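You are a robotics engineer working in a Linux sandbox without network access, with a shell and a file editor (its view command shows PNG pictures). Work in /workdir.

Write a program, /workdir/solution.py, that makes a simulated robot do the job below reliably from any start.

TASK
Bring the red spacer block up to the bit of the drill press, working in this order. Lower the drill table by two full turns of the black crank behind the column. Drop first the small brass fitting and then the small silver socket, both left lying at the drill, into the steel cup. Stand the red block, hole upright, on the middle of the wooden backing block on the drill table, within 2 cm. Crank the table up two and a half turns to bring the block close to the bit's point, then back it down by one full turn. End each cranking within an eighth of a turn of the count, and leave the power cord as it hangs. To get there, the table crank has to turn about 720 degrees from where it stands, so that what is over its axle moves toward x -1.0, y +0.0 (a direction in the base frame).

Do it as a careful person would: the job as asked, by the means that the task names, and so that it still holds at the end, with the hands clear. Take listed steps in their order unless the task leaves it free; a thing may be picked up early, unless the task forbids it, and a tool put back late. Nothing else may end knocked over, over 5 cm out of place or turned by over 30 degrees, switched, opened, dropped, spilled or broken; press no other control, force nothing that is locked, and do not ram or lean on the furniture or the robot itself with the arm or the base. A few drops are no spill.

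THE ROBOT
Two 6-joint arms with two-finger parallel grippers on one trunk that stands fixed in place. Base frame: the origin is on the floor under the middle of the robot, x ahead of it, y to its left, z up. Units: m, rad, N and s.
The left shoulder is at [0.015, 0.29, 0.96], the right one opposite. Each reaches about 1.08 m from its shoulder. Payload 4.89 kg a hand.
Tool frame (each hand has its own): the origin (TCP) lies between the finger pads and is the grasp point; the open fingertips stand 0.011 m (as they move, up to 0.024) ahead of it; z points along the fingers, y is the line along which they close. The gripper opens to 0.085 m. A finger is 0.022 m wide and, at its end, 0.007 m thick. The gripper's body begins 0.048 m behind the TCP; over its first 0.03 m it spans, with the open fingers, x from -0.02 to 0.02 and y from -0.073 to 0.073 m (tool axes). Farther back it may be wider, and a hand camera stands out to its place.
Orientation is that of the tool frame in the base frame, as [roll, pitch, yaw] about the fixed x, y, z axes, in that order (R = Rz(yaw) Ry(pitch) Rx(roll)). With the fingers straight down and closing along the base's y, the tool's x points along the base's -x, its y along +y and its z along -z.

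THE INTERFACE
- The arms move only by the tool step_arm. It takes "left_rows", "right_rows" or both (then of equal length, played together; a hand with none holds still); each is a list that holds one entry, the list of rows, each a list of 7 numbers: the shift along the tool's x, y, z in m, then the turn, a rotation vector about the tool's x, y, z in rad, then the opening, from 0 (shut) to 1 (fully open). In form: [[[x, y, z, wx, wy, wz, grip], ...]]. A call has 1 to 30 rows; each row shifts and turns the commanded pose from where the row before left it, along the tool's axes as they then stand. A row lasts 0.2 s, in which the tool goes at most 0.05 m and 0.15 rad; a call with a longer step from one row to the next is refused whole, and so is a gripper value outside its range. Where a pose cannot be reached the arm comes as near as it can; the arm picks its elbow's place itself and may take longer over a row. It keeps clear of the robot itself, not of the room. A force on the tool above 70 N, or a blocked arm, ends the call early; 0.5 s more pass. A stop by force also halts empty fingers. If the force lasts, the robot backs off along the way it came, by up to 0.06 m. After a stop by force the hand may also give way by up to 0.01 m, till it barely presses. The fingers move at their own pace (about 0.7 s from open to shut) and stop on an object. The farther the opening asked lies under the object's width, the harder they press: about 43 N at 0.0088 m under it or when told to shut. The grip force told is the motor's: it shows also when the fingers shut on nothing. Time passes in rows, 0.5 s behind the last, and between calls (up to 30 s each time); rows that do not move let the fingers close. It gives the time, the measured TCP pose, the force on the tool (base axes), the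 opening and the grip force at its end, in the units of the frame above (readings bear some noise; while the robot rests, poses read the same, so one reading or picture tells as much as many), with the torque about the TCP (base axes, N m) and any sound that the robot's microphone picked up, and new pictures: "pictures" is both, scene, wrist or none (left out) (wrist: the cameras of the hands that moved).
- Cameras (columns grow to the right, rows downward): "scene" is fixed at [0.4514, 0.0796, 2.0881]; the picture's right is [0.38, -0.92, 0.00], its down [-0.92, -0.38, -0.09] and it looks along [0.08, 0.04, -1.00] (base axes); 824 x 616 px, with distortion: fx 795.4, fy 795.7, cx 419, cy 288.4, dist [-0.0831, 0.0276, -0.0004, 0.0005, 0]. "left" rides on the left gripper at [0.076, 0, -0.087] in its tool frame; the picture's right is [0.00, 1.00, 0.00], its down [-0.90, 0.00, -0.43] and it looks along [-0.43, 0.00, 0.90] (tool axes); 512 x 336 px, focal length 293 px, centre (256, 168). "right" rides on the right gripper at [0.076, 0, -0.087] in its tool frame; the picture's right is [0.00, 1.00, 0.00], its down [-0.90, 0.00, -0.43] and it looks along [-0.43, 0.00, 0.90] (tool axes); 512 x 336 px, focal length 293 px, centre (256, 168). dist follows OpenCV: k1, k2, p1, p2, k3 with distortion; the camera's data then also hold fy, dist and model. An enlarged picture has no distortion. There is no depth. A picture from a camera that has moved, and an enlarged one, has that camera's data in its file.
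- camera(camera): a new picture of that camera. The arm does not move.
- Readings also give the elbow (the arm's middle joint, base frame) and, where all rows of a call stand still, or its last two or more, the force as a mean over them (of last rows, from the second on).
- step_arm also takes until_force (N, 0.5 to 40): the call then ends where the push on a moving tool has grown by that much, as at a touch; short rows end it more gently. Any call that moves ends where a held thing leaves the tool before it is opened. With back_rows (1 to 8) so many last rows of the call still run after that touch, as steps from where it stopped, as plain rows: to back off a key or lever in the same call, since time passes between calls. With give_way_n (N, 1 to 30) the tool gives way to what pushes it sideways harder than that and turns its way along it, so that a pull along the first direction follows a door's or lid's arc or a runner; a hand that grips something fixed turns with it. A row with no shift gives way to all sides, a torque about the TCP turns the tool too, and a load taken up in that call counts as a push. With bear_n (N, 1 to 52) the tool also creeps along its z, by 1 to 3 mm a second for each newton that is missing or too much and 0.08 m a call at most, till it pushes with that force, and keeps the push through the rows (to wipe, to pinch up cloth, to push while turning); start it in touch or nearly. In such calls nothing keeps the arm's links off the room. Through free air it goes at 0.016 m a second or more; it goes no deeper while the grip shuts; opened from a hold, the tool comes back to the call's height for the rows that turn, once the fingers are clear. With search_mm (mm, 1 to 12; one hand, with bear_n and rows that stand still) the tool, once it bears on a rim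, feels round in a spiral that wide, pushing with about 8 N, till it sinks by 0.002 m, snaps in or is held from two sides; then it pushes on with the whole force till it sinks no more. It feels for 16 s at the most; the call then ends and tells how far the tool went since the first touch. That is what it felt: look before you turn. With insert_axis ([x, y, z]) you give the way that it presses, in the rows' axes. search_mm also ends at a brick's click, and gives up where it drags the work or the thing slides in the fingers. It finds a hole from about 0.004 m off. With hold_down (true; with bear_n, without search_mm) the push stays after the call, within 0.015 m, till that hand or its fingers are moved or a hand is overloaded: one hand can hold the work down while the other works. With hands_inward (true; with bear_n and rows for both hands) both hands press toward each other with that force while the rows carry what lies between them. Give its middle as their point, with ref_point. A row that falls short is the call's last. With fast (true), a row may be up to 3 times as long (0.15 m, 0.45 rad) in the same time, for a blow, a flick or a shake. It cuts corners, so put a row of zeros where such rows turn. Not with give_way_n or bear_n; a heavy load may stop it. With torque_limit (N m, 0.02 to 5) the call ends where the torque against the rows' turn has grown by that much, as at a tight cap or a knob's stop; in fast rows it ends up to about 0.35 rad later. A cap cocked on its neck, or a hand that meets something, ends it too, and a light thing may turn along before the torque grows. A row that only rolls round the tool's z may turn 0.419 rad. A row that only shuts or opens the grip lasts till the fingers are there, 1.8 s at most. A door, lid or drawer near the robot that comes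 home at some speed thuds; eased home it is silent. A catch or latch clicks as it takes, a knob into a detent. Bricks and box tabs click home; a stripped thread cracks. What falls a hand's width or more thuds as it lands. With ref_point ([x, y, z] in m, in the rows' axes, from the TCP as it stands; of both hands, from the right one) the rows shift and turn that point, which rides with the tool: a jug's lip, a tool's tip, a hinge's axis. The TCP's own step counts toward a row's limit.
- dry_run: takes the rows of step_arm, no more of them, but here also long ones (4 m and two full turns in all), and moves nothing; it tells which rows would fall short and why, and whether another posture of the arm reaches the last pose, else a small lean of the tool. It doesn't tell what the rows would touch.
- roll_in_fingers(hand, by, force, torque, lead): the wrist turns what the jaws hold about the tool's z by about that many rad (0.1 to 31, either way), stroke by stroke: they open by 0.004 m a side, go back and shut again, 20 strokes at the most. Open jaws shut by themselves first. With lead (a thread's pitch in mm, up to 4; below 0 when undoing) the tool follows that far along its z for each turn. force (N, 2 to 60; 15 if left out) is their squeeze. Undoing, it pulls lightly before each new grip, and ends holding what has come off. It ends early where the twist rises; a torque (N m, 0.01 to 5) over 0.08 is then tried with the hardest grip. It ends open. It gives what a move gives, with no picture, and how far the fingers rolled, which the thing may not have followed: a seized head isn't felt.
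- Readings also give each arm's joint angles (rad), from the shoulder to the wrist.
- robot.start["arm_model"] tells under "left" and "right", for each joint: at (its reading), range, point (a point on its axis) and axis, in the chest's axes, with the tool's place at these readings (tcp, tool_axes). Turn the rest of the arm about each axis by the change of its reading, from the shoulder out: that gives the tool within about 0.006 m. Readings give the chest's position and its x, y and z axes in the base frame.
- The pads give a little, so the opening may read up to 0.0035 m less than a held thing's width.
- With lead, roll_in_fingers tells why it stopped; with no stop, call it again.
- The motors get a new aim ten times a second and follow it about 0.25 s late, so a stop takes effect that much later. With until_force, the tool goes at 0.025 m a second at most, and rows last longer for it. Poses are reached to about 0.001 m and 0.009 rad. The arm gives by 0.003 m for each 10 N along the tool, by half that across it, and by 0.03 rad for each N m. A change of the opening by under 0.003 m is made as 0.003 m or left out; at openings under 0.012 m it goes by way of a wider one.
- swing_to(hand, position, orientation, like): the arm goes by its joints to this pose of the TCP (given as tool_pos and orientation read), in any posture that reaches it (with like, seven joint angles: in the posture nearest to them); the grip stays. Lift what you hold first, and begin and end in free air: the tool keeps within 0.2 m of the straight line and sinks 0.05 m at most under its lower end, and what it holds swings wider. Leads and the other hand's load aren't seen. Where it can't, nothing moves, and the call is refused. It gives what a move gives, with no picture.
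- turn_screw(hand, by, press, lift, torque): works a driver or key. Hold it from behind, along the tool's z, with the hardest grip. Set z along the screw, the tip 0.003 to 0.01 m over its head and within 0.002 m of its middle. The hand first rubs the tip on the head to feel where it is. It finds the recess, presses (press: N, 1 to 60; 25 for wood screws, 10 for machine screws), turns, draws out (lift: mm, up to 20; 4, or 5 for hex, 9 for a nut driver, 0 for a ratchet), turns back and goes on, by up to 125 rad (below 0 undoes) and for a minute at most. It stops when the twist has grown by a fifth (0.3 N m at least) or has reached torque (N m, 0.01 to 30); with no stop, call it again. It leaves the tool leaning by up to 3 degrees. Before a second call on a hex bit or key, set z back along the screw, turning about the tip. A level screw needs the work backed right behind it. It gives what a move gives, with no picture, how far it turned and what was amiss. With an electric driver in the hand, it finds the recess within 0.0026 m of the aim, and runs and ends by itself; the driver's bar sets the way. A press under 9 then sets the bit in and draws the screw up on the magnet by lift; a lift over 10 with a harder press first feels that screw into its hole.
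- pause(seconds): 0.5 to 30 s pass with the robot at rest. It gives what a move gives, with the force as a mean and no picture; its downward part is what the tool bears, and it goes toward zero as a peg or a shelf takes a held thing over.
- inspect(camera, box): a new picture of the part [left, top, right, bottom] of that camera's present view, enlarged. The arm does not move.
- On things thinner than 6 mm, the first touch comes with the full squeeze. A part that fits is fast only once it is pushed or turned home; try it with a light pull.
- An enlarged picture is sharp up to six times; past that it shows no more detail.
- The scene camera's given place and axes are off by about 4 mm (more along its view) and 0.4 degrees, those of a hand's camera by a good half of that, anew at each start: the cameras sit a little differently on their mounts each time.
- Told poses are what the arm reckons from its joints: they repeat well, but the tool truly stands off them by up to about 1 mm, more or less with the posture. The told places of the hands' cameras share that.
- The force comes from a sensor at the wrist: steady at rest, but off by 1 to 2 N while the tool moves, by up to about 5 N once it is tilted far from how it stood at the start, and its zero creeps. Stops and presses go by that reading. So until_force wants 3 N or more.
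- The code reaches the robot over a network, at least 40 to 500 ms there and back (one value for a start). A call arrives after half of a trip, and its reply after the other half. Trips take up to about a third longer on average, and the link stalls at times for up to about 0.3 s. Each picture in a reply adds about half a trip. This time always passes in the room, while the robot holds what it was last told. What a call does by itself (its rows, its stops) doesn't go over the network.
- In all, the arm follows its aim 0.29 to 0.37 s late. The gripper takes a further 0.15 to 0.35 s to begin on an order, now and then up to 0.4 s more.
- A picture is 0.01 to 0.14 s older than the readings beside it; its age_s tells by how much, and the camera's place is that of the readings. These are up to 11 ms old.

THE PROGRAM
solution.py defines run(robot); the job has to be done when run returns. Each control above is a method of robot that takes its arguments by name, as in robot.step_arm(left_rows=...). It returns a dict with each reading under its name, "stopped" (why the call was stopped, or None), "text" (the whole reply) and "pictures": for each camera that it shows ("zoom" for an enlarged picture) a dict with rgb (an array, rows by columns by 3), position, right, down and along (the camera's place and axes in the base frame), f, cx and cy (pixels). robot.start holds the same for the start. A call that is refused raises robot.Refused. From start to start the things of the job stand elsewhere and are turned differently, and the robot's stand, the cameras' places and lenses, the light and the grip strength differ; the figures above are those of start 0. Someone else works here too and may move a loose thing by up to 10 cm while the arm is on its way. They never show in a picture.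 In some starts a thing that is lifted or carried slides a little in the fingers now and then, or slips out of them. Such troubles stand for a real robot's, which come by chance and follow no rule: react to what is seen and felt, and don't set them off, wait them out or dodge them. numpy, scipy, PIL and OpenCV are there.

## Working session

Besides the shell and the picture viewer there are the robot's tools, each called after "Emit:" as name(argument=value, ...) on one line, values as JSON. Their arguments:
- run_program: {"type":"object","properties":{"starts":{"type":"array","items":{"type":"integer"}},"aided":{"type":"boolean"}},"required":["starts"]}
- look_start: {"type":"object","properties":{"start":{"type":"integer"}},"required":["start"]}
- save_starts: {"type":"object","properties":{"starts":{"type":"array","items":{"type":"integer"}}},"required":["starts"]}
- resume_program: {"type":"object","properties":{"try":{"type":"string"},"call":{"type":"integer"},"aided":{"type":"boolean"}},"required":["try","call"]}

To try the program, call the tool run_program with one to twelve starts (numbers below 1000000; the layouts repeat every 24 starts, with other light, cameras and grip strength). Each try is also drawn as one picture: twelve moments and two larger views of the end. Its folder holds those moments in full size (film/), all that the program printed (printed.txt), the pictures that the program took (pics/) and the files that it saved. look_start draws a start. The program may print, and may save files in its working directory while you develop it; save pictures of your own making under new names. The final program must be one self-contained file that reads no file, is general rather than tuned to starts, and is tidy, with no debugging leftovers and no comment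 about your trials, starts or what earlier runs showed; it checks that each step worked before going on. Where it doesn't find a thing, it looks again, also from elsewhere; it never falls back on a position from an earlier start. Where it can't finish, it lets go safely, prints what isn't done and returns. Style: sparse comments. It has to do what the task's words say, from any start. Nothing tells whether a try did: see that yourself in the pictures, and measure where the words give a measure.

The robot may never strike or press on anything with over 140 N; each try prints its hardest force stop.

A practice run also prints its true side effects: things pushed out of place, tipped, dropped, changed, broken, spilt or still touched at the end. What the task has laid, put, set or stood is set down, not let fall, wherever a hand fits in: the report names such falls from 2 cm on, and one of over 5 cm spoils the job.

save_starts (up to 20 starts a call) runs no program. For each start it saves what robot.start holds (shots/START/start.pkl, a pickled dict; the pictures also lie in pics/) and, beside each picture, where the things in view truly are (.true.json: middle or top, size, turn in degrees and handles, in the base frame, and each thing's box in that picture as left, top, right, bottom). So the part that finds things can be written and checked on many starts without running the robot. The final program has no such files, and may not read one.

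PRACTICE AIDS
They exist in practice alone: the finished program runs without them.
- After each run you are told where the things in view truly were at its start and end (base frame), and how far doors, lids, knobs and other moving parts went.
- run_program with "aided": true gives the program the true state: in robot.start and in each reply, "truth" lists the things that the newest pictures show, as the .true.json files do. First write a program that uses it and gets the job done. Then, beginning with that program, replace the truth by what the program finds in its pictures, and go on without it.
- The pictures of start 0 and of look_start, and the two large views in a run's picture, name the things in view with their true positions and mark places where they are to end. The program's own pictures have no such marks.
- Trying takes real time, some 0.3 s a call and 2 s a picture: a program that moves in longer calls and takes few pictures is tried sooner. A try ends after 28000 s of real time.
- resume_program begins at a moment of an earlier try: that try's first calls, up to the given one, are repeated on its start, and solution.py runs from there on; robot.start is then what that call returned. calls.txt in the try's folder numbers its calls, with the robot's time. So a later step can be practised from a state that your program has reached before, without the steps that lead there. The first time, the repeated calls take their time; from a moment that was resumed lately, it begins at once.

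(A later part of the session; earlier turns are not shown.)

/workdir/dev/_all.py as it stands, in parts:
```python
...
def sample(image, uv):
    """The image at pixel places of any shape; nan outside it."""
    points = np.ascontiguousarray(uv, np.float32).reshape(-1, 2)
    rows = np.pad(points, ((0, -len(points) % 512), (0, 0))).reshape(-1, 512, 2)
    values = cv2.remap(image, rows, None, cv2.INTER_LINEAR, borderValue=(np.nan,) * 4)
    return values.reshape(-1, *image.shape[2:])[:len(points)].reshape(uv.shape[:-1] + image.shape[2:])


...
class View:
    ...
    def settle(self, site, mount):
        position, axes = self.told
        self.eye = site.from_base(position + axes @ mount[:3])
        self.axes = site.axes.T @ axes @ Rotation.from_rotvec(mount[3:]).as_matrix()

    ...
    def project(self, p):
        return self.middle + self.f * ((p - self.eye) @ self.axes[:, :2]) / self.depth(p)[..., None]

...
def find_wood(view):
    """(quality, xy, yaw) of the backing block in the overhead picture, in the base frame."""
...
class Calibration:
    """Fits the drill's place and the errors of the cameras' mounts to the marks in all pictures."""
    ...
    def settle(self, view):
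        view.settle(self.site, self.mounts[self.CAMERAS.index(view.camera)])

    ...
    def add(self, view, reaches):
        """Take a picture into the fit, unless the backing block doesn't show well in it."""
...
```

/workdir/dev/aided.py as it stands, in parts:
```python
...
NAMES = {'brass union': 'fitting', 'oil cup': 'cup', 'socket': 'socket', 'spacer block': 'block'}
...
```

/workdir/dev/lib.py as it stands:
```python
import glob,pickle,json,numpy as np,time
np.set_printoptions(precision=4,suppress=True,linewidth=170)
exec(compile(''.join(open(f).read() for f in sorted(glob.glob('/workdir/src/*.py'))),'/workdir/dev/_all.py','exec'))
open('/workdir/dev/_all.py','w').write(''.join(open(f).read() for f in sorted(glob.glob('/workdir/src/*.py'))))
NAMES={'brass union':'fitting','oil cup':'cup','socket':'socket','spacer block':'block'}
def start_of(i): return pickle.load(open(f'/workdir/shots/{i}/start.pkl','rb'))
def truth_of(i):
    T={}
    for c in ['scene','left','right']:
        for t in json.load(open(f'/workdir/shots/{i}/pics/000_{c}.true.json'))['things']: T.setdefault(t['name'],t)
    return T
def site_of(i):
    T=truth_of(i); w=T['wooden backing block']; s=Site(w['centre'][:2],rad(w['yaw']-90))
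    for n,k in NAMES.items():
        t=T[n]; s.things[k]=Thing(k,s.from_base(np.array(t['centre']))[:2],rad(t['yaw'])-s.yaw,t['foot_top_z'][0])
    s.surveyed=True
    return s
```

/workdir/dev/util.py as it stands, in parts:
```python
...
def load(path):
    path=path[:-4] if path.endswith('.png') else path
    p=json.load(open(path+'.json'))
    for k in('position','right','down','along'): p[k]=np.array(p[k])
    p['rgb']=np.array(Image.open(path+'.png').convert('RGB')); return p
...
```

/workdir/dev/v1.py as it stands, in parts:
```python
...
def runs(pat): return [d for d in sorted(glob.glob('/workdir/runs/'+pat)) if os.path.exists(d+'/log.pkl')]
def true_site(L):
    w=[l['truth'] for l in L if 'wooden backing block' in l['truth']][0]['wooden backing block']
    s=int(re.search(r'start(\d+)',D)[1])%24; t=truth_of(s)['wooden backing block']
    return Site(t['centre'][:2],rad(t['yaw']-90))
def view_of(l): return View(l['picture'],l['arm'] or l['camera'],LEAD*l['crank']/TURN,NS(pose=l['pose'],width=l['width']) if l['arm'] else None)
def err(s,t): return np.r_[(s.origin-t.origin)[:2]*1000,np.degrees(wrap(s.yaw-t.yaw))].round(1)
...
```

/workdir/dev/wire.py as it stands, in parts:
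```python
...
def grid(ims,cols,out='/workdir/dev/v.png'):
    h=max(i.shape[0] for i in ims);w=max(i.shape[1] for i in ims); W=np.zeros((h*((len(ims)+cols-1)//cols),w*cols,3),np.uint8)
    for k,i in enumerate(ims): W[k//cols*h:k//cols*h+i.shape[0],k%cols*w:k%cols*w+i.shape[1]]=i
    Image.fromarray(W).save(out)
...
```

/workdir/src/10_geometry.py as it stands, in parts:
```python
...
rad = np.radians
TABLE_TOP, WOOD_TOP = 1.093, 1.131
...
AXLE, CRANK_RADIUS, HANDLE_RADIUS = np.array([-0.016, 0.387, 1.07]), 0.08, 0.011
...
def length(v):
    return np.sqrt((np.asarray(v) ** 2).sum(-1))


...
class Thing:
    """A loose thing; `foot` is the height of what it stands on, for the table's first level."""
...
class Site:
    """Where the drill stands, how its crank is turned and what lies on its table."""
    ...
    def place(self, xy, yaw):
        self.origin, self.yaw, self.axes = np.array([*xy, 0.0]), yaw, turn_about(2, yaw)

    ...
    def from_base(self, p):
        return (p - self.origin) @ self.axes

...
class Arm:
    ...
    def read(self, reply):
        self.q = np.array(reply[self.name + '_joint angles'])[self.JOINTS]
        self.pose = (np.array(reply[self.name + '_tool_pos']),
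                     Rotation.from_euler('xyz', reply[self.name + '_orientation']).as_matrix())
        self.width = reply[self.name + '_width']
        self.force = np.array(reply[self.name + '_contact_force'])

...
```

Emit:
run_program(starts=[193,196,197,198,200,201,204,205,207,208,210,215], aided=true)

```text
start 193: the program ran to its end; ended at 616 s after 249 calls; force stops 0; side effects: none; picture: runs/012_start193/film.png
truly, at the start (base frame, m): table crank middle [0.654, 0.305, 1.013], turned to -0.0 degrees (shut -2160.0, open 720.0); brass union middle [0.675, -0.105, 1.138], turned -173.0 degrees; oil cup middle [0.722, 0.035, 1.169], turned 90.0 degrees; socket middle [0.602, -0.006, 1.145], turned -10.0 degrees; spacer block middle [0.545, -0.011, 1.106], turned 90.0 degrees; wooden backing block middle [0.67, -0.04, 1.112], turned 90.0 degrees; drill chuck middle [0.674, -0.041, 1.331], turned to 0.0 degrees (shut 0.0, open 360.0)
truly, at the end (base frame, m): table crank middle [0.656, 0.305, 1.12], turned to -177.8 degrees (shut -2160.0, open 720.0); brass union middle [0.724, 0.05, 1.135], turned -170.0 degrees; oil cup middle [0.724, 0.042, 1.162], turned 89.0 degrees; spacer block middle [0.67, -0.039, 1.137], turned 90.0 degrees; wooden backing block middle [0.67, -0.04, 1.105], turned 90.0 degrees; drill press cord middle [0.799, 0.314, 1.048]; drill table middle [0.68, 0.062, 1.034], slid to -0.0074 (shut -0.09, open 0.03)
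truly, parts that move: table crank turns from -2160 (shut) to 720 (open) degrees: -0 at the start, -717.4 to 176.7 on the way, -177.8 at the end; drill chuck turns from 0 (shut) to 360 (open) degrees: 0 at the start, 0 to 0 on the way, 0 at the end; drill table slides from -90 (shut) to 30 (open) mm: -0 at the start, -29.9 to 7.4 on the way, -7.4 at the end
  moved oil cup [0.002 0.007 0.   ] 0 confirm cup 2
set down 0.007374785311628829

start 196: the program ran to its end; ended at 562 s after 199 calls; force stops 0; side effects: table crank is still touched; picture: runs/012_start196/film.png
truly, at the start (base frame, m): table crank middle [0.754, 0.305, 1.013], turned to -0.0 degrees (shut -2160.0, open 720.0); brass union middle [0.78, -0.056, 1.138], turned 54.0 degrees; oil cup middle [0.797, 0.026, 1.169], turned 85.0 degrees; socket middle [0.72, -0.036, 1.145], turned -2.0 degrees; spacer block middle [0.645, -0.011, 1.106], turned 90.0 degrees; wooden backing block middle [0.77, -0.04, 1.112], turned 90.0 degrees; drill chuck middle [0.774, -0.041, 1.331], turned to 0.0 degrees (shut 0.0, open 360.0)
truly, at the end (base frame, m): table crank middle [0.711, 0.305, 1.019], turned to -311.2 degrees (shut -2160.0, open 720.0); brass union middle [0.801, 0.033, 1.129], turned -27.0 degrees; oil cup middle [0.797, 0.026, 1.156], turned 85.0 degrees; socket middle [0.785, 0.018, 1.133], turned 58.0 degrees; spacer block middle [0.77, -0.041, 1.131], turned 120.0 degrees; wooden backing block middle [0.77, -0.04, 1.1], turned 90.0 degrees; drill press cord middle [0.899, 0.314, 1.048]; drill table middle [0.78, 0.062, 1.028], slid to -0.013 (shut -0.09, open 0.03); drill press plug middle [0.95, 0.553, 0.728], turned 0.0 degrees
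truly, parts that move: table crank turns from -2160 (shut) to 720 (open) degrees: -0 at the start, -717.5 to -0 on the way, -311.2 at the end; drill chuck turns from 0 (shut) to 360 (open) degrees: 0 at the start, 0 to 0 on the way, 0 at the end; drill table slides from -90 (shut) to 30 (open) mm: -0 at the start, -29.9 to -0 on the way, -13 at the end
set down 0.008674785311628908
File "solution.py", line 1247, in run | File "solution.py", line 1161, in run | File "solution.py", line 1090, in work_crank | File "solution.py", line 504, in play <run_path>.Blocked: the left arm fell short

start 197: the program ran to its end; ended at 500 s after 199 calls; force stops 0; side effects: table crank is still touched; picture: runs/012_start197/film.png
truly, at the start (base frame, m): table crank middle [0.754, 0.405, 1.013], turned to -0.0 degrees (shut -2160.0, open 720.0); brass union middle [0.841, 0.05, 1.138], turned -89.0 degrees; oil cup middle [0.822, 0.135, 1.169], turned 90.0 degrees; socket middle [0.703, 0.109, 1.145], turned -106.0 degrees; spacer block middle [0.645, 0.089, 1.106], turned 90.0 degrees; wooden backing block middle [0.77, 0.06, 1.112], turned 90.0 degrees; drill chuck middle [0.774, 0.059, 1.331], turned to 0.0 degrees (shut 0.0, open 360.0)
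truly, at the end (base frame, m): table crank middle [0.71, 0.405, 1.02], turned to -310.2 degrees (shut -2160.0, open 720.0); brass union middle [0.821, 0.154, 1.129], turned -179.0 degrees; oil cup middle [0.822, 0.145, 1.156], turned 92.0 degrees; socket middle [0.822, 0.134, 1.136], turned -166.0 degrees; spacer block middle [0.77, 0.061, 1.131], turned 90.0 degrees; wooden backing block middle [0.77, 0.06, 1.1], turned 90.0 degrees; drill press cord middle [0.899, 0.414, 1.048]; drill table middle [0.78, 0.162, 1.028], slid to -0.0129 (shut -0.09, open 0.03); drill press plug middle [0.95, 0.653, 0.728], turned 0.0 degrees
truly, parts that move: table crank turns from -2160 (shut) to 720 (open) degrees: -0 at the start, -717.3 to -0 on the way, -310.2 at the end; drill chuck turns from 0 (shut) to 360 (open) degrees: 0 at the start, 0 to 0 on the way, 0 at the end; drill table slides from -90 (shut) to 30 (open) mm: -0 at the start, -29.9 to -0 on the way, -12.9 at the end; drill feed handle turns from 0 (shut) to 150 (open) degrees: -0 at the start, -0 to -0 on the way, -0 at the end
  moved oil cup [0.   0.01 0.  ] 0 confirm cup 2
set down 0.00837478531162894
File "solution.py", line 1247, in run | File "solution.py", line 1161, in run | File "solution.py", line 1090, in work_crank | File "solution.py", line 504, in play <run_path>.Blocked: the left arm fell short

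start 198: the program ran to its end; ended at 598 s after 223 calls; force stops 1, the hardest at 70 N; side effects: none; picture: runs/012_start198/film.png
truly, at the start (base frame, m): table crank middle [0.704, 0.355, 1.013], turned to -0.0 degrees (shut -2160.0, open 720.0); brass union middle [0.713, -0.045, 1.138], turned 37.0 degrees; oil cup middle [0.739, 0.062, 1.169], turned 103.0 degrees; socket middle [0.665, 0.03, 1.145], turned -180.0 degrees; spacer block middle [0.595, 0.039, 1.106], turned 90.0 degrees; wooden backing block middle [0.72, 0.01, 1.112], turned 90.0 degrees; drill chuck middle [0.724, 0.009, 1.331], turned to 0.0 degrees (shut 0.0, open 360.0)
truly, at the end (base frame, m): table crank middle [0.647, 0.355, 1.069], turned to 85.6 degrees (shut -2160.0, open 720.0); brass union middle [0.736, 0.06, 1.146], turned -9.0 degrees; oil cup middle [0.739, 0.062, 1.173], turned 103.0 degrees; socket middle [0.741, 0.073, 1.162], turned 172.0 degrees; spacer block middle [0.712, 0.001, 1.148], turned 150.0 degrees; wooden backing block middle [0.72, 0.01, 1.116], turned 90.0 degrees; drill press cord middle [0.849, 0.364, 1.048]; drill table middle [0.73, 0.112, 1.045], slid to 0.0036 (shut -0.09, open 0.03)
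truly, parts that move: table crank turns from -2160 (shut) to 720 (open) degrees: -0 at the start, -718 to 85.6 on the way, 85.6 at the end; drill chuck turns from 0 (shut) to 360 (open) degrees: 0 at the start, 0 to 0 on the way, 0 at the end; drill table slides from -90 (shut) to 30 (open) mm: -0 at the start, -29.9 to 3.6 on the way, 3.6 at the end
set down 0.007002290732122551
File "solution.py", line 1247, in run | File "solution.py", line 1161, in run | File "solution.py", line 1090, in work_crank | File "solution.py", line 504, in play <run_path>.Blocked: stopped in row 8 (left hand): the force on the tool passed its limit at 70 N (the readings are from after the stop); the commanded pose is now the measured one

start 200: the program ran to its end; ended at 622 s after 247 calls; force stops 0; side effects: none; picture: runs/012_start200/film.png
truly, at the start (base frame, m): table crank middle [0.654, 0.305, 1.013], turned to -0.0 degrees (shut -2160.0, open 720.0); brass union middle [0.617, 0.021, 1.138], turned 49.0 degrees; oil cup middle [0.722, 0.035, 1.169], turned 90.0 degrees; socket middle [0.643, -0.106, 1.145], turned -137.0 degrees; spacer block middle [0.545, -0.011, 1.106], turned 90.0 degrees; wooden backing block middle [0.67, -0.04, 1.112], turned 90.0 degrees; drill chuck middle [0.674, -0.041, 1.331], turned to 0.0 degrees (shut 0.0, open 360.0)
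truly, at the end (base frame, m): table crank middle [0.658, 0.305, 1.12], turned to -176.2 degrees (shut -2160.0, open 720.0); brass union middle [0.721, 0.04, 1.135], turned -8.0 degrees; oil cup middle [0.722, 0.035, 1.162], turned 90.0 degrees; socket middle [0.725, 0.024, 1.142], turned -133.0 degrees; spacer block middle [0.67, -0.04, 1.137], turned 90.0 degrees; wooden backing block middle [0.67, -0.04, 1.105], turned 90.0 degrees; drill press cord middle [0.799, 0.314, 1.048]; drill table middle [0.68, 0.062, 1.034], slid to -0.0073 (shut -0.09, open 0.03)
truly, parts that move: table crank turns from -2160 (shut) to 720 (open) degrees: -0 at the start, -716.9 to 176.4 on the way, -176.2 at the end; drill chuck turns from 0 (shut) to 360 (open) degrees: 0 at the start, 0 to 0 on the way, 0 at the end; drill table slides from -90 (shut) to 30 (open) mm: -0 at the start, -29.9 to 7.3 on the way, -7.3 at the end
set down 0.007674785311629018
  moved socket [0.003 0.003 0.035] 0 crank 5

start 201: the program ran to its end; ended at 589 s after 213 calls; force stops 1, the hardest at 70 N; side effects: none; picture: runs/012_start201/film.png
truly, at the start (base frame, m): table crank middle [0.704, 0.355, 1.013], turned to -0.0 degrees (shut -2160.0, open 720.0); brass union middle [0.773, 0.003, 1.138], turned 79.0 degrees; oil cup middle [0.734, 0.077, 1.169], turned -93.0 degrees; socket middle [0.691, -0.055, 1.145], turned 103.0 degrees; spacer block middle [0.595, 0.039, 1.106], turned 90.0 degrees; wooden backing block middle [0.72, 0.01, 1.112], turned 90.0 degrees; drill chuck middle [0.724, 0.009, 1.331], turned to 0.0 degrees (shut 0.0, open 360.0)
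truly, at the end (base frame, m): table crank middle [0.647, 0.355, 1.053], turned to -275.5 degrees (shut -2160.0, open 720.0); brass union middle [0.733, 0.06, 1.132], turned -12.0 degrees; oil cup middle [0.735, 0.069, 1.158], turned -91.0 degrees; socket middle [0.734, 0.08, 1.143], turned 138.0 degrees; spacer block middle [0.715, 0.005, 1.133], turned 150.0 degrees; wooden backing block middle [0.72, 0.01, 1.101], turned 90.0 degrees; drill press cord middle [0.849, 0.364, 1.048]; drill table middle [0.73, 0.112, 1.03], slid to -0.0115 (shut -0.09, open 0.03)
truly, parts that move: table crank turns from -2160 (shut) to 720 (open) degrees: -0 at the start, -718.8 to -0 on the way, -275.5 at the end; drill chuck turns from 0 (shut) to 360 (open) degrees: 0 at the start, 0 to 0 on the way, 0 at the end; drill table slides from -90 (shut) to 30 (open) mm: -0 at the start, -29.9 to -0 on the way, -11.5 at the end
  moved oil cup [ 0.001 -0.008  0.   ] 0 confirm cup 2
set down 0.008802290732122575
File "solution.py", line 1247, in run | File "solution.py", line 1161, in run | File "solution.py", line 1090, in work_crank | File "solution.py", line 504, in play <run_path>.Blocked: stopped in row 8 (left hand): the force on the tool passed its limit at 70 N (the readings are from after the stop); the commanded pose is now the measured one

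start 204: the program ran to its end; ended at 427 s after 165 calls; force stops 0; side effects: none; picture: runs/012_start204/film.png
truly, at the start (base frame, m): table crank middle [0.704, 0.355, 1.013], turned to -0.0 degrees (shut -2160.0, open 720.0); brass union middle [0.664, -0.029, 1.138], turned 40.0 degrees; oil cup middle [0.736, 0.068, 1.169], turned 173.0 degrees; socket middle [0.665, 0.03, 1.145], turned -180.0 degrees; spacer block middle [0.595, 0.039, 1.106], turned 90.0 degrees; wooden backing block middle [0.72, 0.01, 1.112], turned 90.0 degrees; drill chuck middle [0.724, 0.009, 1.331], turned to 0.0 degrees (shut 0.0, open 360.0)
truly, at the end (base frame, m): table crank middle [0.702, 0.355, 0.983], turned to -717.9 degrees (shut -2160.0, open 720.0); brass union middle [0.735, 0.06, 1.112], turned 3.0 degrees; oil cup middle [0.735, 0.066, 1.139], turned 174.0 degrees; socket middle [0.736, 0.078, 1.116], turned -96.0 degrees; spacer block middle [0.598, 0.039, 1.076], turned 91.0 degrees; wooden backing block middle [0.72, 0.01, 1.083], turned 90.0 degrees; drill table middle [0.73, 0.112, 1.011], slid to -0.0299 (shut -0.09, open 0.03); drill chuck middle [0.724, 0.009, 1.331], turned to 0.0 degrees (shut 0.0, open 360.0); drill press cord middle [0.849, 0.364, 1.048]
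truly, parts that move: table crank turns from -2160 (shut) to 720 (open) degrees: -0 at the start, -717.9 to -0 on the way, -717.9 at the end; drill chuck turns from 0 (shut) to 360 (open) degrees: 0 at the start, 0 to 0 on the way, 0 at the end; drill table slides from -90 (shut) to 30 (open) mm: -0 at the start, -29.9 to -0 on the way, -29.9 at the end
lution.py", line 1122, in stand_block | File "solution.py", line 1105, in take | File "solution.py", line 521, in slide | File "solution.py", line 515, in glide | File "solution.py", line 504, in play <run_path>.Blocked: stopped in row 6 (right hand): the held thing left the tool; the commanded pose is now the measured one

start 205: the program ran to its end; ended at 595 s after 234 calls; force stops 0; side effects: none; picture: runs/012_start205/film.png
truly, at the start (base frame, m): table crank middle [0.754, 0.305, 1.013], turned to -0.0 degrees (shut -2160.0, open 720.0); brass union middle [0.735, 0.028, 1.138], turned 6.0 degrees; oil cup middle [0.819, 0.015, 1.169], turned -10.0 degrees; socket middle [0.746, -0.08, 1.145], turned -113.0 degrees; spacer block middle [0.645, -0.011, 1.106], turned 90.0 degrees; wooden backing block middle [0.77, -0.04, 1.112], turned 90.0 degrees; drill chuck middle [0.774, -0.041, 1.331], turned to 0.0 degrees (shut 0.0, open 360.0)
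truly, at the end (base frame, m): table crank middle [0.758, 0.305, 1.12], turned to -176.1 degrees (shut -2160.0, open 720.0); brass union middle [0.818, 0.017, 1.135], turned -25.0 degrees; oil cup middle [0.819, 0.015, 1.162], turned -10.0 degrees; socket middle [0.817, 0.002, 1.151], turned -131.0 degrees; spacer block middle [0.771, -0.039, 1.137], turned 105.0 degrees; wooden backing block middle [0.77, -0.04, 1.105], turned 90.0 degrees; drill press cord middle [0.899, 0.314, 1.048]; drill table middle [0.78, 0.062, 1.034], slid to -0.0073 (shut -0.09, open 0.03)
truly, parts that move: table crank turns from -2160 (shut) to 720 (open) degrees: -0 at the start, -718.8 to 179.3 on the way, -176.1 at the end; drill chuck turns from 0 (shut) to 360 (open) degrees: 0 at the start, 0 to 0 on the way, 0 at the end; drill table slides from -90 (shut) to 30 (open) mm: -0 at the start, -29.9 to 7.5 on the way, -7.3 at the end; drill feed handle turns from 0 (shut) to 150 (open) degrees: -0 at the start, -0 to -0 on the way, -0 at the end
set down 0.007774785311629007

start 207: the program ran to its end; ended at 631 s after 252 calls; force stops 0; side effects: none; picture: runs/012_start207/film.png
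truly, at the start (base frame, m): table crank middle [0.704, 0.305, 1.013], turned to -0.0 degrees (shut -2160.0, open 720.0); brass union middle [0.653, -0.005, 1.138], turned 62.0 degrees; oil cup middle [0.753, 0.005, 1.169], turned -156.0 degrees; socket middle [0.658, -0.066, 1.145], turned -179.0 degrees; spacer block middle [0.595, -0.011, 1.106], turned 90.0 degrees; wooden backing block middle [0.72, -0.04, 1.112], turned 90.0 degrees; drill chuck middle [0.724, -0.041, 1.331], turned to 0.0 degrees (shut 0.0, open 360.0)
truly, at the end (base frame, m): table crank middle [0.708, 0.305, 1.12], turned to -176.5 degrees (shut -2160.0, open 720.0); brass union middle [0.746, 0.009, 1.135], turned 61.0 degrees; oil cup middle [0.753, 0.005, 1.162], turned -156.0 degrees; socket middle [0.76, 0.002, 1.144], turned -11.0 degrees; spacer block middle [0.715, -0.045, 1.137], turned 135.0 degrees; wooden backing block middle [0.72, -0.04, 1.105], turned 90.0 degrees; drill press cord middle [0.849, 0.314, 1.048]; drill table middle [0.73, 0.062, 1.034], slid to -0.0074 (shut -0.09, open 0.03)
truly, parts that move: table crank turns from -2160 (shut) to 720 (open) degrees: -0 at the start, -718.8 to 177.1 on the way, -176.5 at the end; drill chuck turns from 0 (shut) to 360 (open) degrees: 0 at the start, 0 to 0 on the way, 0 at the end; drill table slides from -90 (shut) to 30 (open) mm: -0 at the start, -29.9 to 7.4 on the way, -7.4 at the end
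set down 0.00820229073212242

start 208: the program ran to its end; ended at 523 s after 217 calls; force stops 0; side effects: table crank is still touched; picture: runs/012_start208/film.png
truly, at the start (base frame, m): table crank middle [0.247, 1.173, 1.013], turned to -0.0 degrees (shut -2160.0, open 720.0); brass union middle [0.554, 0.968, 1.138], turned -61.0 degrees; oil cup middle [0.485, 1.022, 1.169], turned -119.0 degrees; socket middle [0.457, 0.89, 1.145], turned 173.0 degrees; spacer block middle [0.393, 0.872, 1.106], turned 135.0 degrees; wooden backing block middle [0.502, 0.94, 1.112], turned 135.0 degrees
truly, at the end (base frame, m): table crank middle [0.207, 1.134, 1.045], turned to -283.7 degrees (shut -2160.0, open 720.0); brass union middle [0.479, 1.03, 1.13], turned -130.0 degrees; oil cup middle [0.486, 1.024, 1.157], turned -118.0 degrees; socket middle [0.496, 1.02, 1.138], turned 40.0 degrees; spacer block middle [0.502, 0.941, 1.132], turned 135.0 degrees; wooden backing block middle [0.502, 0.94, 1.101], turned 135.0 degrees; drill press cord middle [0.343, 1.282, 1.048]; drill table middle [0.437, 1.019, 1.029], slid to -0.0118 (shut -0.09, open 0.03)
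truly, parts that move: table crank turns from -2160 (shut) to 720 (open) degrees: -0 at the start, -718.7 to -0 on the way, -283.7 at the end; drill chuck turns from 0 (shut) to 360 (open) degrees: 0 at the start, 0 to 0 on the way, 0 at the end; drill quill slides from 0 (shut) to 90 (open) mm: -0 at the start, -0 to -0 on the way, -0 at the end; drill table slides from -90 (shut) to 30 (open) mm: -0 at the start, -29.9 to -0 on the way, -11.8 at the end
set down 0.008274785311628952
File "solution.py", line 1247, in run | File "solution.py", line 1161, in run | File "solution.py", line 1090, in work_crank | File "solution.py", line 504, in play <run_path>.Blocked: the left arm fell short

start 210: the program ran to its end; ended at 283 s after 119 calls; force stops 0; side effects: none; picture: runs/012_start210/film.png
truly, at the start (base frame, m): table crank middle [0.654, 0.305, 1.013], turned to -0.0 degrees (shut -2160.0, open 720.0); brass union middle [0.617, -0.072, 1.138], turned 33.0 degrees; oil cup middle [0.711, -0.09, 1.169], turned -66.0 degrees; socket middle [0.636, -0.117, 1.145], turned 25.0 degrees; spacer block middle [0.545, -0.011, 1.106], turned 90.0 degrees; wooden backing block middle [0.67, -0.04, 1.112], turned 90.0 degrees; drill chuck middle [0.674, -0.041, 1.331], turned to 0.0 degrees (shut 0.0, open 360.0); drill quill middle [0.688, -0.048, 1.441], slid to -0.0 (shut 0.0, open 0.09)
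truly, at the end (base frame, m): table crank middle [0.65, 0.305, 0.983], turned to -715.9 degrees (shut -2160.0, open 720.0); brass union middle [0.714, -0.093, 1.112], turned 41.0 degrees; oil cup middle [0.711, -0.09, 1.139], turned -66.0 degrees; socket middle [0.637, -0.116, 1.116], turned 44.0 degrees; spacer block middle [0.545, -0.011, 1.076], turned 90.0 degrees; wooden backing block middle [0.67, -0.04, 1.083], turned 90.0 degrees; drill chuck middle [0.674, -0.041, 1.331], turned to 0.0 degrees (shut 0.0, open 360.0); drill table middle [0.68, 0.062, 1.011], slid to -0.0298 (shut -0.09, open 0.03); drill quill middle [0.688, -0.048, 1.441], slid to -0.0 (shut 0.0, open 0.09)
truly, parts that move: table crank turns from -2160 (shut) to 720 (open) degrees: -0 at the start, -715.9 to -0 on the way, -715.9 at the end; drill chuck turns from 0 (shut) to 360 (open) degrees: 0 at the start, 0 to 0 on the way, 0 at the end; drill quill slides from 0 (shut) to 90 (open) mm: -0 at the start, -0 to -0 on the way, -0 at the end; drill table slides from -90 (shut) to 30 (open) mm: -0 at the start, -29.8 to -0 on the way, -29.8 at the end; belt guard lid turns from 0 (shut) to 100 (open) degrees: -0 at the start, -0 to -0 on the way, -0 at the end
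lution.py", line 1112, in drop_in_cup | File "solution.py", line 1105, in take | File "solution.py", line 521, in slide | File "solution.py", line 515, in glide | File "solution.py", line 504, in play <run_path>.Blocked: stopped in row 6 (right hand): the held thing left the tool; the commanded pose is now the measured one

start 215: the program ran to its end; ended at 791 s after 299 calls; force stops 0; side effects: none; picture: runs/012_start215/film.png
truly, at the start (base frame, m): table crank middle [0.714, -0.282, 1.013], turned to -0.0 degrees (shut -2160.0, open 720.0); brass union middle [0.478, -0.522, 1.138], turned 17.0 degrees; oil cup middle [0.571, -0.521, 1.169], turned 45.0 degrees; socket middle [0.434, -0.556, 1.145], turned 104.0 degrees; spacer block middle [0.413, -0.429, 1.106], turned 45.0 degrees; wooden backing block middle [0.481, -0.538, 1.112], turned 45.0 degrees; drill chuck middle [0.483, -0.541, 1.331], turned to 0.0 degrees (shut 0.0, open 360.0); drill table middle [0.559, -0.472, 1.041], slid to -0.0 (shut -0.09, open 0.03)
truly, at the end (base frame, m): table crank middle [0.717, -0.286, 1.12], turned to -174.9 degrees (shut -2160.0, open 720.0); brass union middle [0.566, -0.517, 1.135], turned 88.0 degrees; oil cup middle [0.574, -0.517, 1.162], turned 45.0 degrees; socket middle [0.585, -0.522, 1.139], turned 159.0 degrees; spacer block middle [0.481, -0.538, 1.137], turned 45.0 degrees; wooden backing block middle [0.481, -0.538, 1.105], turned 45.0 degrees; drill press cord middle [0.822, -0.379, 1.048]; drill table middle [0.559, -0.472, 1.034], slid to -0.0073 (shut -0.09, open 0.03); drill chuck middle [0.483, -0.541, 1.331], turned to 0.0 degrees (shut 0.0, open 360.0)
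truly, parts that move: table crank turns from -2160 (shut) to 720 (open) degrees: -0 at the start, -718 to 177 on the way, -174.9 at the end; drill chuck turns from 0 (shut) to 360 (open) degrees: 0 at the start, 0 to 0 on the way, 0 at the end; drill table slides from -90 (shut) to 30 (open) mm: -0 at the start, -29.9 to 7.4 on the way, -7.3 at the end; drill feed handle turns from 0 (shut) to 150 (open) degrees: -0 at the start, -0 to -0 on the way, -0 at the end
  moved oil cup [0.002 0.003 0.   ] 0 confirm cup 2
set down 0.008774785311628897
```

```bash
cd /workdir; cat > dev/ck.py <<'EOF'
exec(open('/workdir/dev/v1.py').read().split("if __name__")[0])
D='/workdir/runs/'+sys.argv[1]; L=pickle.load(open(D+'/log.pkl','rb')); S=true_site(L)
T=pickle.load(open(D+'/text.pkl','rb'))
a,b=int(sys.argv[2]),int(sys.argv[3])
for i,(r,aims) in list(enumerate(T))[a:b or None]:
    p=S.from_base(np.array(r['left_tool_pos'])); R=S.axes.T@Rotation.from_euler('xyz',r['left_orientation']).as_matrix()
    h=p+0.005*R[:,2]-AXLE
    print(i,'%.1f'%r['clock'],'h',(h*1000).round(1),'err',(S.axes.T@(np.array(r['left_tool_pos'])-aims[0][0])*1000).round(1),'F',(S.axes.T@r['left_contact_force']).round(0),'T',(S.axes.T@r['left_ft_torque']).round(1),'w %.4f'%r['left_width'],'pitch %.0f'%np.degrees(np.arctan2(-R[2,2],R[0,2])),np.array(r['left_joint angles'])[[3,4,5,6]].round(2),(r['stopped'] or '')[:30])
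EOF
python3 dev/ck.py 012_start196 -20 0; python3 dev/ck.py 012_start201 -10 0
```

```text
98 481.6 h [ -84.4 -285.1  140.3] err [0.7 0.8 2. ] F [1. 0. 0.] T [ 0.   0.1 -0.2] w 0.0851 pitch 37 [1.79 2.91 1.03 2.8 ] 
99 490.7 h [-234.4 -366.8 -115.5] err [-148.6  -80.3 -256.7] F [0. 0. 2.] T [ 0.3  0.1 -0.1] w 0.0851 pitch 42 [ 2.22  3.86  0.64 -0.14] 
100 497.7 h [ -74.4   13.3 -109.2] err [156.3 376.8   4.9] F [-1.  1.  2.] T [ 0.1  0.4 -0.2] w 0.0851 pitch 0 [ 2.22  4.6   1.07 -1.58] 
101 500.0 h [ -74.6   13.1 -109.6] err [-0.7  0.1  0.4] F [-1.  1.  2.] T [ 0.1  0.3 -0.2] w 0.0505 pitch 0 [ 2.22  4.6   1.08 -1.58] 
102 504.1 h [  -0.4    0.3 -110.2] err [ 73.5 -12.7  -0.2] F [-1.  1.  3.] T [ 0.1  0.4 -0.3] w 0.0505 pitch 0 [ 2.    4.43  1.16 -1.58] 
103 505.9 h [  -0.8    0.1 -109.5] err [-0.8  0.1  0.5] F [-0.  2.  5.] T [ 0.1  0.4 -0.2] w 0.0217 pitch 0 [ 2.    4.43  1.16 -1.57] 
104 509.7 h [-70.    0.1 -67.4] err [-67.5   0.1  46.9] F [-1. -1.  0.] T [ 0.1 -0.1  0. ] w 0.0338 pitch 60 [ 1.98  2.62  1.3  -1.76] 
105 514.2 h [-71.2  -0.1 -72. ] err [-4.4 -0.2 -8.7] F [-5.  1. -6.] T [ 0.1  0.6 -0. ] w 0.0213 pitch 1 [ 2.23  4.49  1.12 -1.58] 
106 518.0 h [-70.1  -0.7  15.2] err [ 1.7 -0.7 87. ] F [-2. -1. -0.] T [ 0.1 -0.   0. ] w 0.0346 pitch 60 [ 1.85  2.4   1.3  -1.76] 
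107 522.0 h [-70.6   0.1  12.6] err [-3.8  0.1 -6.6] F [-3.  0. -7.] T [ 0.1  0.7 -0.2] w 0.0217 pitch 1 [ 2.24  4.26  1.12 -1.58] 
108 525.8 h [-0.5 -0.6 58.6] err [71.3 -0.6 47.9] F [ 1. -0.  1.] T [ 0.   0.1 -0. ] w 0.0338 pitch 60 [ 1.58  2.27  1.31 -1.74] 
109 530.2 h [-0.9  0.  57.9] err [-3.3  0.  -3.9] F [-3.  1.  2.] T [0.  0.5 0. ] w 0.0217 pitch 0 [ 2.02  4.05  1.16 -1.57] 
110 534.1 h [68.4 -0.7 20.4] err [ 70.9  -0.7 -32.8] F [-0. -1.  0.] T [0.1 0.  0. ] w 0.0338 pitch 60 [ 1.44  2.31  1.32 -1.72] 
111 538.2 h [67.6 -0.2 28. ] err [-4.1 -0.2  3.7] F [ 3.  3. 18.] T [ 0.   0.4 -0.3] w 0.0213 pitch -0 [ 1.81  4.03  1.19 -1.57] 
112 542.2 h [ 68.2  -0.6 -56.2] err [  1.4  -0.6 -71.9] F [ 0. -1.  1.] T [ 0.2 -0.   0.1] w 0.0338 pitch 60 [ 1.56  2.49  1.32 -1.72] 
113 546.3 h [ 67.4   0.7 -52.4] err [-3.3  1.2 -0.5] F [-3.  2. 15.] T [ 0.2  0.5 -0.3] w 0.0217 pitch -0 [ 1.81  4.19  1.2  -1.57] 
114 550.1 h [  0.2  -0.2 -94.8] err [-66.7  -0.2 -33. ] F [ 4. -0.  2.] T [ 0.1  0.2 -0. ] w 0.0350 pitch 60 [ 1.82  2.66  1.31 -1.73] 
115 554.3 h [ -0.4  -0.3 -94.5] err [-2.8 -0.3 -3.8] F [0. 1. 4.] T [ 0.2  0.3 -0.3] w 0.0217 pitch -0 [ 2.01  4.41  1.16 -1.57] 
116 557.9 h [-70.2  -0.6 -52.2] err [-67.7  -0.6  47.1] F [ 1. -0. -0.] T [ 0.   0.1 -0. ] w 0.0338 pitch 60 [ 1.96  2.58  1.29 -1.76] 
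117 562.0 h [-75.9   0.  -64.4] err [ -9.1   0.  -16. ] F [-19.   2. -24.] T [ 0.4  1.5 -0.3] w 0.0220 pitch 3 [ 2.26  4.43  1.11 -1.58] 
122 559.0 h [ 79.3   0.4 -19.1] err [ 24.6   0.4 -51.8] F [ 1. -0.  0.] T [ 0.1 -0.   0.1] w 0.0338 pitch 52 [ 1.74  2.64  1.24 -1.79] 
123 562.3 h [ 80.9  -0.1 -15.3] err [-1.  -0.2  0.2] F [ 8. -0. 12.] T [-0.2  0.3  0.4] w 0.0213 pitch 8 [ 1.97  3.98  1.09 -1.62] 
124 565.7 h [ 55.7  -0.1 -73.8] err [-22.4  -0.1 -51.8] F [ 1. -1. -0.] T [0.1 0.  0.1] w 0.0338 pitch 53 [ 1.87  2.79  1.23 -1.81] 
125 569.4 h [ 55.7   0.1 -70.8] err [-2.8  0.  -0.7] F [ 2. -1.  9.] T [-0.1  0.   0.3] w 0.0213 pitch 7 [ 2.05  4.16  1.07 -1.62] 
126 572.7 h [ -1.    0.2 -96. ] err [-55.7   0.2 -19.3] F [ 0. -1. -0.] T [0.  0.  0.1] w 0.0338 pitch 52 [ 2.06  2.89  1.22 -1.83] 
127 576.5 h [ -0.5  -0.4 -94. ] err [-1.4 -0.6 -1.3] F [ 0. -2.  2.] T [ 0.1 -0.2  0.1] w 0.0213 pitch 8 [ 2.21  4.31  1.01 -1.63] 
128 579.9 h [-57.    0.1 -69.7] err [-55.1   0.1  28.6] F [ 0. -1. -0.] T [0.1 0.  0.1] w 0.0346 pitch 53 [ 2.18  2.81  1.19 -1.88] 
129 583.5 h [-58.9   0.1 -76.4] err [-4.2  0.1 -9.8] F [ -6.   1. -16.] T [0.1 0.5 0.4] w 0.0217 pitch 9 [ 2.39  4.33  0.94 -1.66] 
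130 586.8 h [-80.8  -0.7 -13.5] err [-22.3  -0.7  59.5] F [-4. -1. -8.] T [0.  0.  0.1] w 0.0357 pitch 53 [ 2.15  2.62  1.18 -1.9 ] 
131 589.2 h [-90.4  -1.3 -11.4] err [-11.4  -0.7  -0.5] F [ 0. -1.  0.] T [0.  0.  0.2] w 0.0456 pitch 15 [ 2.48  3.92  0.94 -1.71] stopped in row 8 (left hand): 
```

View /workdir/runs/012_start196/film.png

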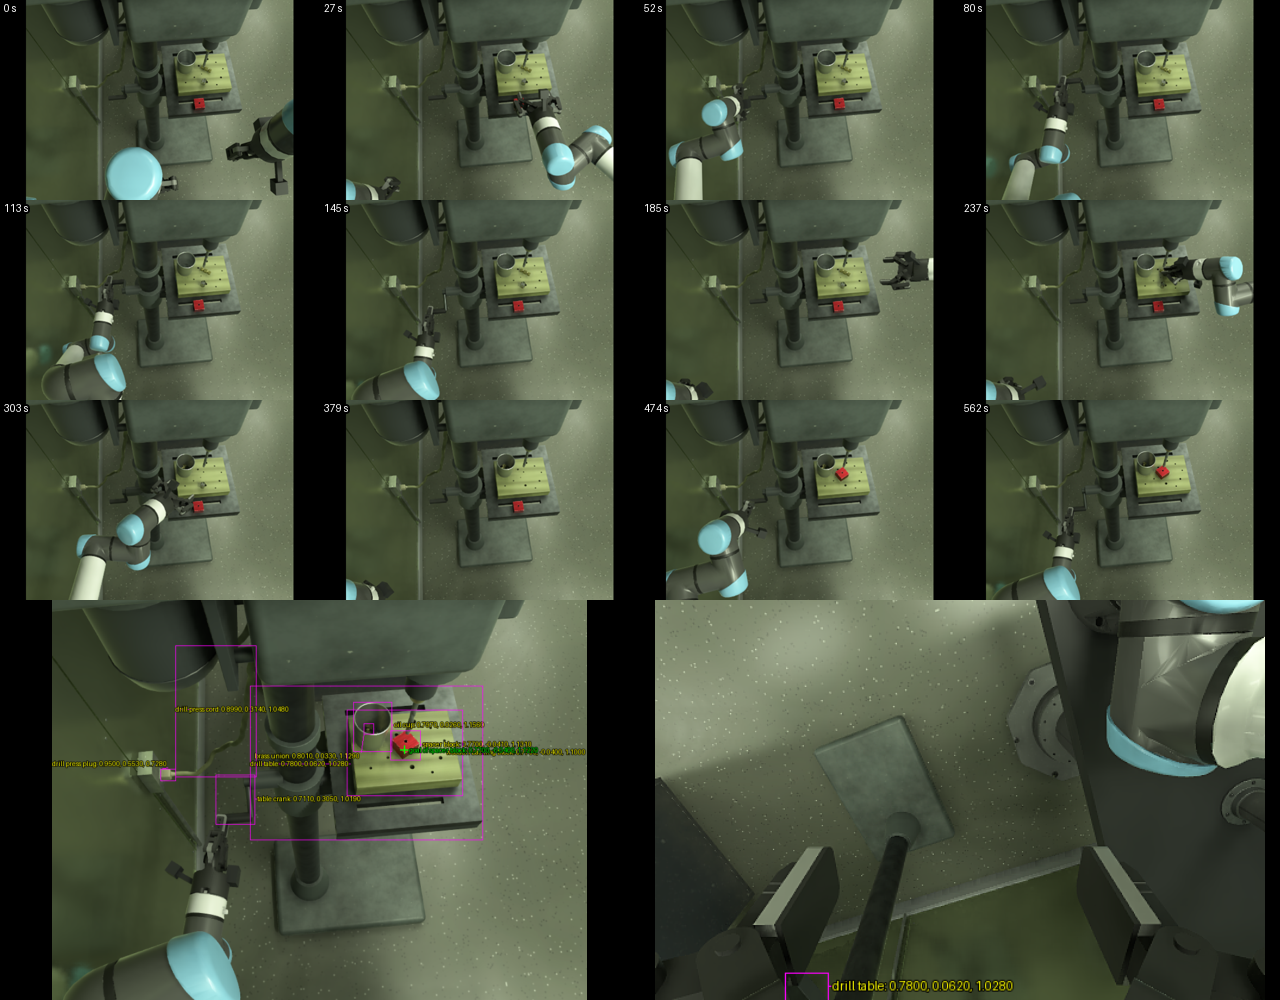

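```bash
cd /workdir; for r in 012_start204 012_start210; do python3 - <<EOF
import pickle,numpy as np
T=pickle.load(open('/workdir/runs/$r/text.pkl','rb'))
for r,a in T[-3:]:
    print(r['clock'],r['right_tool_pos'],r['right_width'],r['right_gripper_force'],r['right_contact_force'],r['stopped'])
print(T[-1][0]['text'][:300])
EOF
done; tail -3 runs/012_start210/calls.txt | cut -c1-400; python3 - <<'EOF'
import pickle,glob,numpy as np
for d in sorted(glob.glob('/workdir/runs/01[02]*/text.pkl')):
    T=pickle.load(open(d,'rb'))
    g=[r[s+'_gripper_force'] for r,_ in T for s in('left','right') if r[s+'_gripper_force']>10]
    print(d[-22:-9],np.median(g).round(0) if g else '',end='; ')
EOF
```

```text
422.9 [0.5869, 0.0387, 1.093] 0.0624 0.1 [0.7, -3.2, -1.3] None
424.6 [0.5869, 0.0386, 1.0932] 0.0399 27.0 [0.7, -3.9, -1.1] None
426.8 [0.587, 0.0387, 1.1372] 0.0284 0.0 [0.3, -2.8, -1.4] stopped in row 6 (right hand): the held thing left the tool; the commanded pose is now the measured one
clock: 426.8
left_tool_pos: [0.306, 0.5147, 1.2582]
left_orientation: [3.136, -0.003, -0.743]
left_contact_force: [-0.3, 0.6, -0.5]
left_ft_torque: [-0.09, -0.05, -0.02]
left_width: 0.0851
left_gripper_force: 0.0
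left_joint angles: [-0.902, -0.548, 0.0, 1.648, 1.094, 1.569, 1.496]
left_elbow: [-0.07
279.9 [0.6311, -0.1224, 1.1261] 0.0444 0.0 [-0.8, -0.4, -1.2] None
281.4 [0.6311, -0.1224, 1.126] 0.0232 35.9 [-0.9, -0.9, -1.2] None
283.2 [0.631, -0.1225, 1.1717] 0.0104 0.2 [-1.0, -0.6, -1.1] stopped in row 6 (right hand): the held thing left the tool; the commanded pose is now the measured one
clock: 283.2
left_tool_pos: [0.323, 0.4388, 1.2571]
left_orientation: [3.142, 0.0, 2.239]
left_contact_force: [0.2, -0.3, 0.1]
left_ft_torque: [0.07, 0.02, -0.01]
left_width: 0.0848
left_gripper_force: 0.0
left_joint angles: [-0.606, -0.552, 0.0, 1.653, 1.101, 1.571, -1.508]
left_elbow: [-0.119, 0.2
117 281.4 s step_arm
118 281.5 s dry_run
119 283.2 s step_arm
/010_start100 41.0; /010_start101 ; /010_start104 ; /010_start105 20.0; /010_start107 35.0; /010_start108 17.0; /010_start114 ; /010_start125 ; s/010_start16 26.0; s/010_start22 25.0; s/010_start23 31.0; ns/010_start3 19.0; /012_start193 38.0; /012_start196 29.0; /012_start197 40.0; /012_start198 39.0; /012_start200 35.0; /012_start201 26.0; /012_start204 24.0; /012_start205 21.0; /012_start207 27.0; /012_start208 36.0; /012_start210 32.0; /012_start215 29.0; 
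```

```bash
cd /workdir; cat >> dev/v1.py <<'EOF'
EOF
cat > dev/vl.py <<'EOF'
exec(open('/workdir/dev/v1.py').read().split("if __name__")[0])
sys.path.insert(0,'/workdir/dev')
from wire import grid
def calibrated(d,n=6):
    """site, calibration, log with views"""
    global D
    D=d; L=pickle.load(open(D+'/log.pkl','rb')); T=true_site(L)
    v=view_of([l for l in L if l['camera']=='scene'][0]); q,xy,yaw=find_wood(v); s=Site(xy,yaw); C=Calibration(s)
    cache=D+'/calib.pkl'
    if os.path.exists(cache):
        xy,yaw,C.mounts=pickle.load(open(cache,'rb')); s.place(xy,yaw)
    else:
        for k,l in enumerate([l for l in L if l['label']=='survey'][:n]):
            C.add(view_of(l),(25,8,3) if k==0 else (8,3))
        pickle.dump((s.origin[:2],s.yaw,C.mounts),open(cache,'wb'))
    return s,C,L,T
def settled(C,l):
    v=view_of(l); C.settle(v); return v
def truths(l,s):
    out={}
    for n,k in NAMES.items():
        t=l['truth'][n]; out[k]=Thing(k,s.from_base(np.array(t['centre']))[:2],rad(t['yaw'])-s.yaw,WOOD_TOP)
        if abs(out[k].xy[0])>0.08 or abs(out[k].xy[1])>0.105: out[k].foot=TABLE_TOP
    for k in('fitting','socket'):
        if length(out[k].xy-out['cup'].xy)<0.03: del out[k]
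    return out
def show(v,g=0.7): return (255*(np.clip(v.rgb,0,255)/255)**g).astype(np.uint8)
EOF
cat > dev/v2.py <<'EOF'
exec(open('/workdir/dev/vl.py').read())
ims=[]
for d in runs('012*')[:1]+runs('012*')[9:10]+runs('012*')[11:]:
    s,C,L,T=calibrated(d); print(d,err(s,T))
    for l in [l for l in L if l['label']=='survey'][9:12]:
        v=settled(C,l)
        x,y=np.meshgrid(np.arange(-0.2,0.2,0.001),np.arange(0.2,-0.2,-0.001))
        im=np.nan_to_num(sample(show(v,0.5).astype(np.float32),v.project(np.dstack([x,y,x*0+TABLE_TOP+v.level])))).astype(np.uint8)
        im[::50,:,0]=255; im[:,::50,0]=255
        ims.append(im)
grid(ims,3)
EOF
OMP_NUM_THREADS=1 python3 dev/v2.py
```

```text
/workdir/runs/012_start193 [-0.1  0.1  0.4]
/workdir/runs/012_start208 [-0.   0.6  0.1]
/workdir/runs/012_start215 [-0.8  0.2 -0.1]
```

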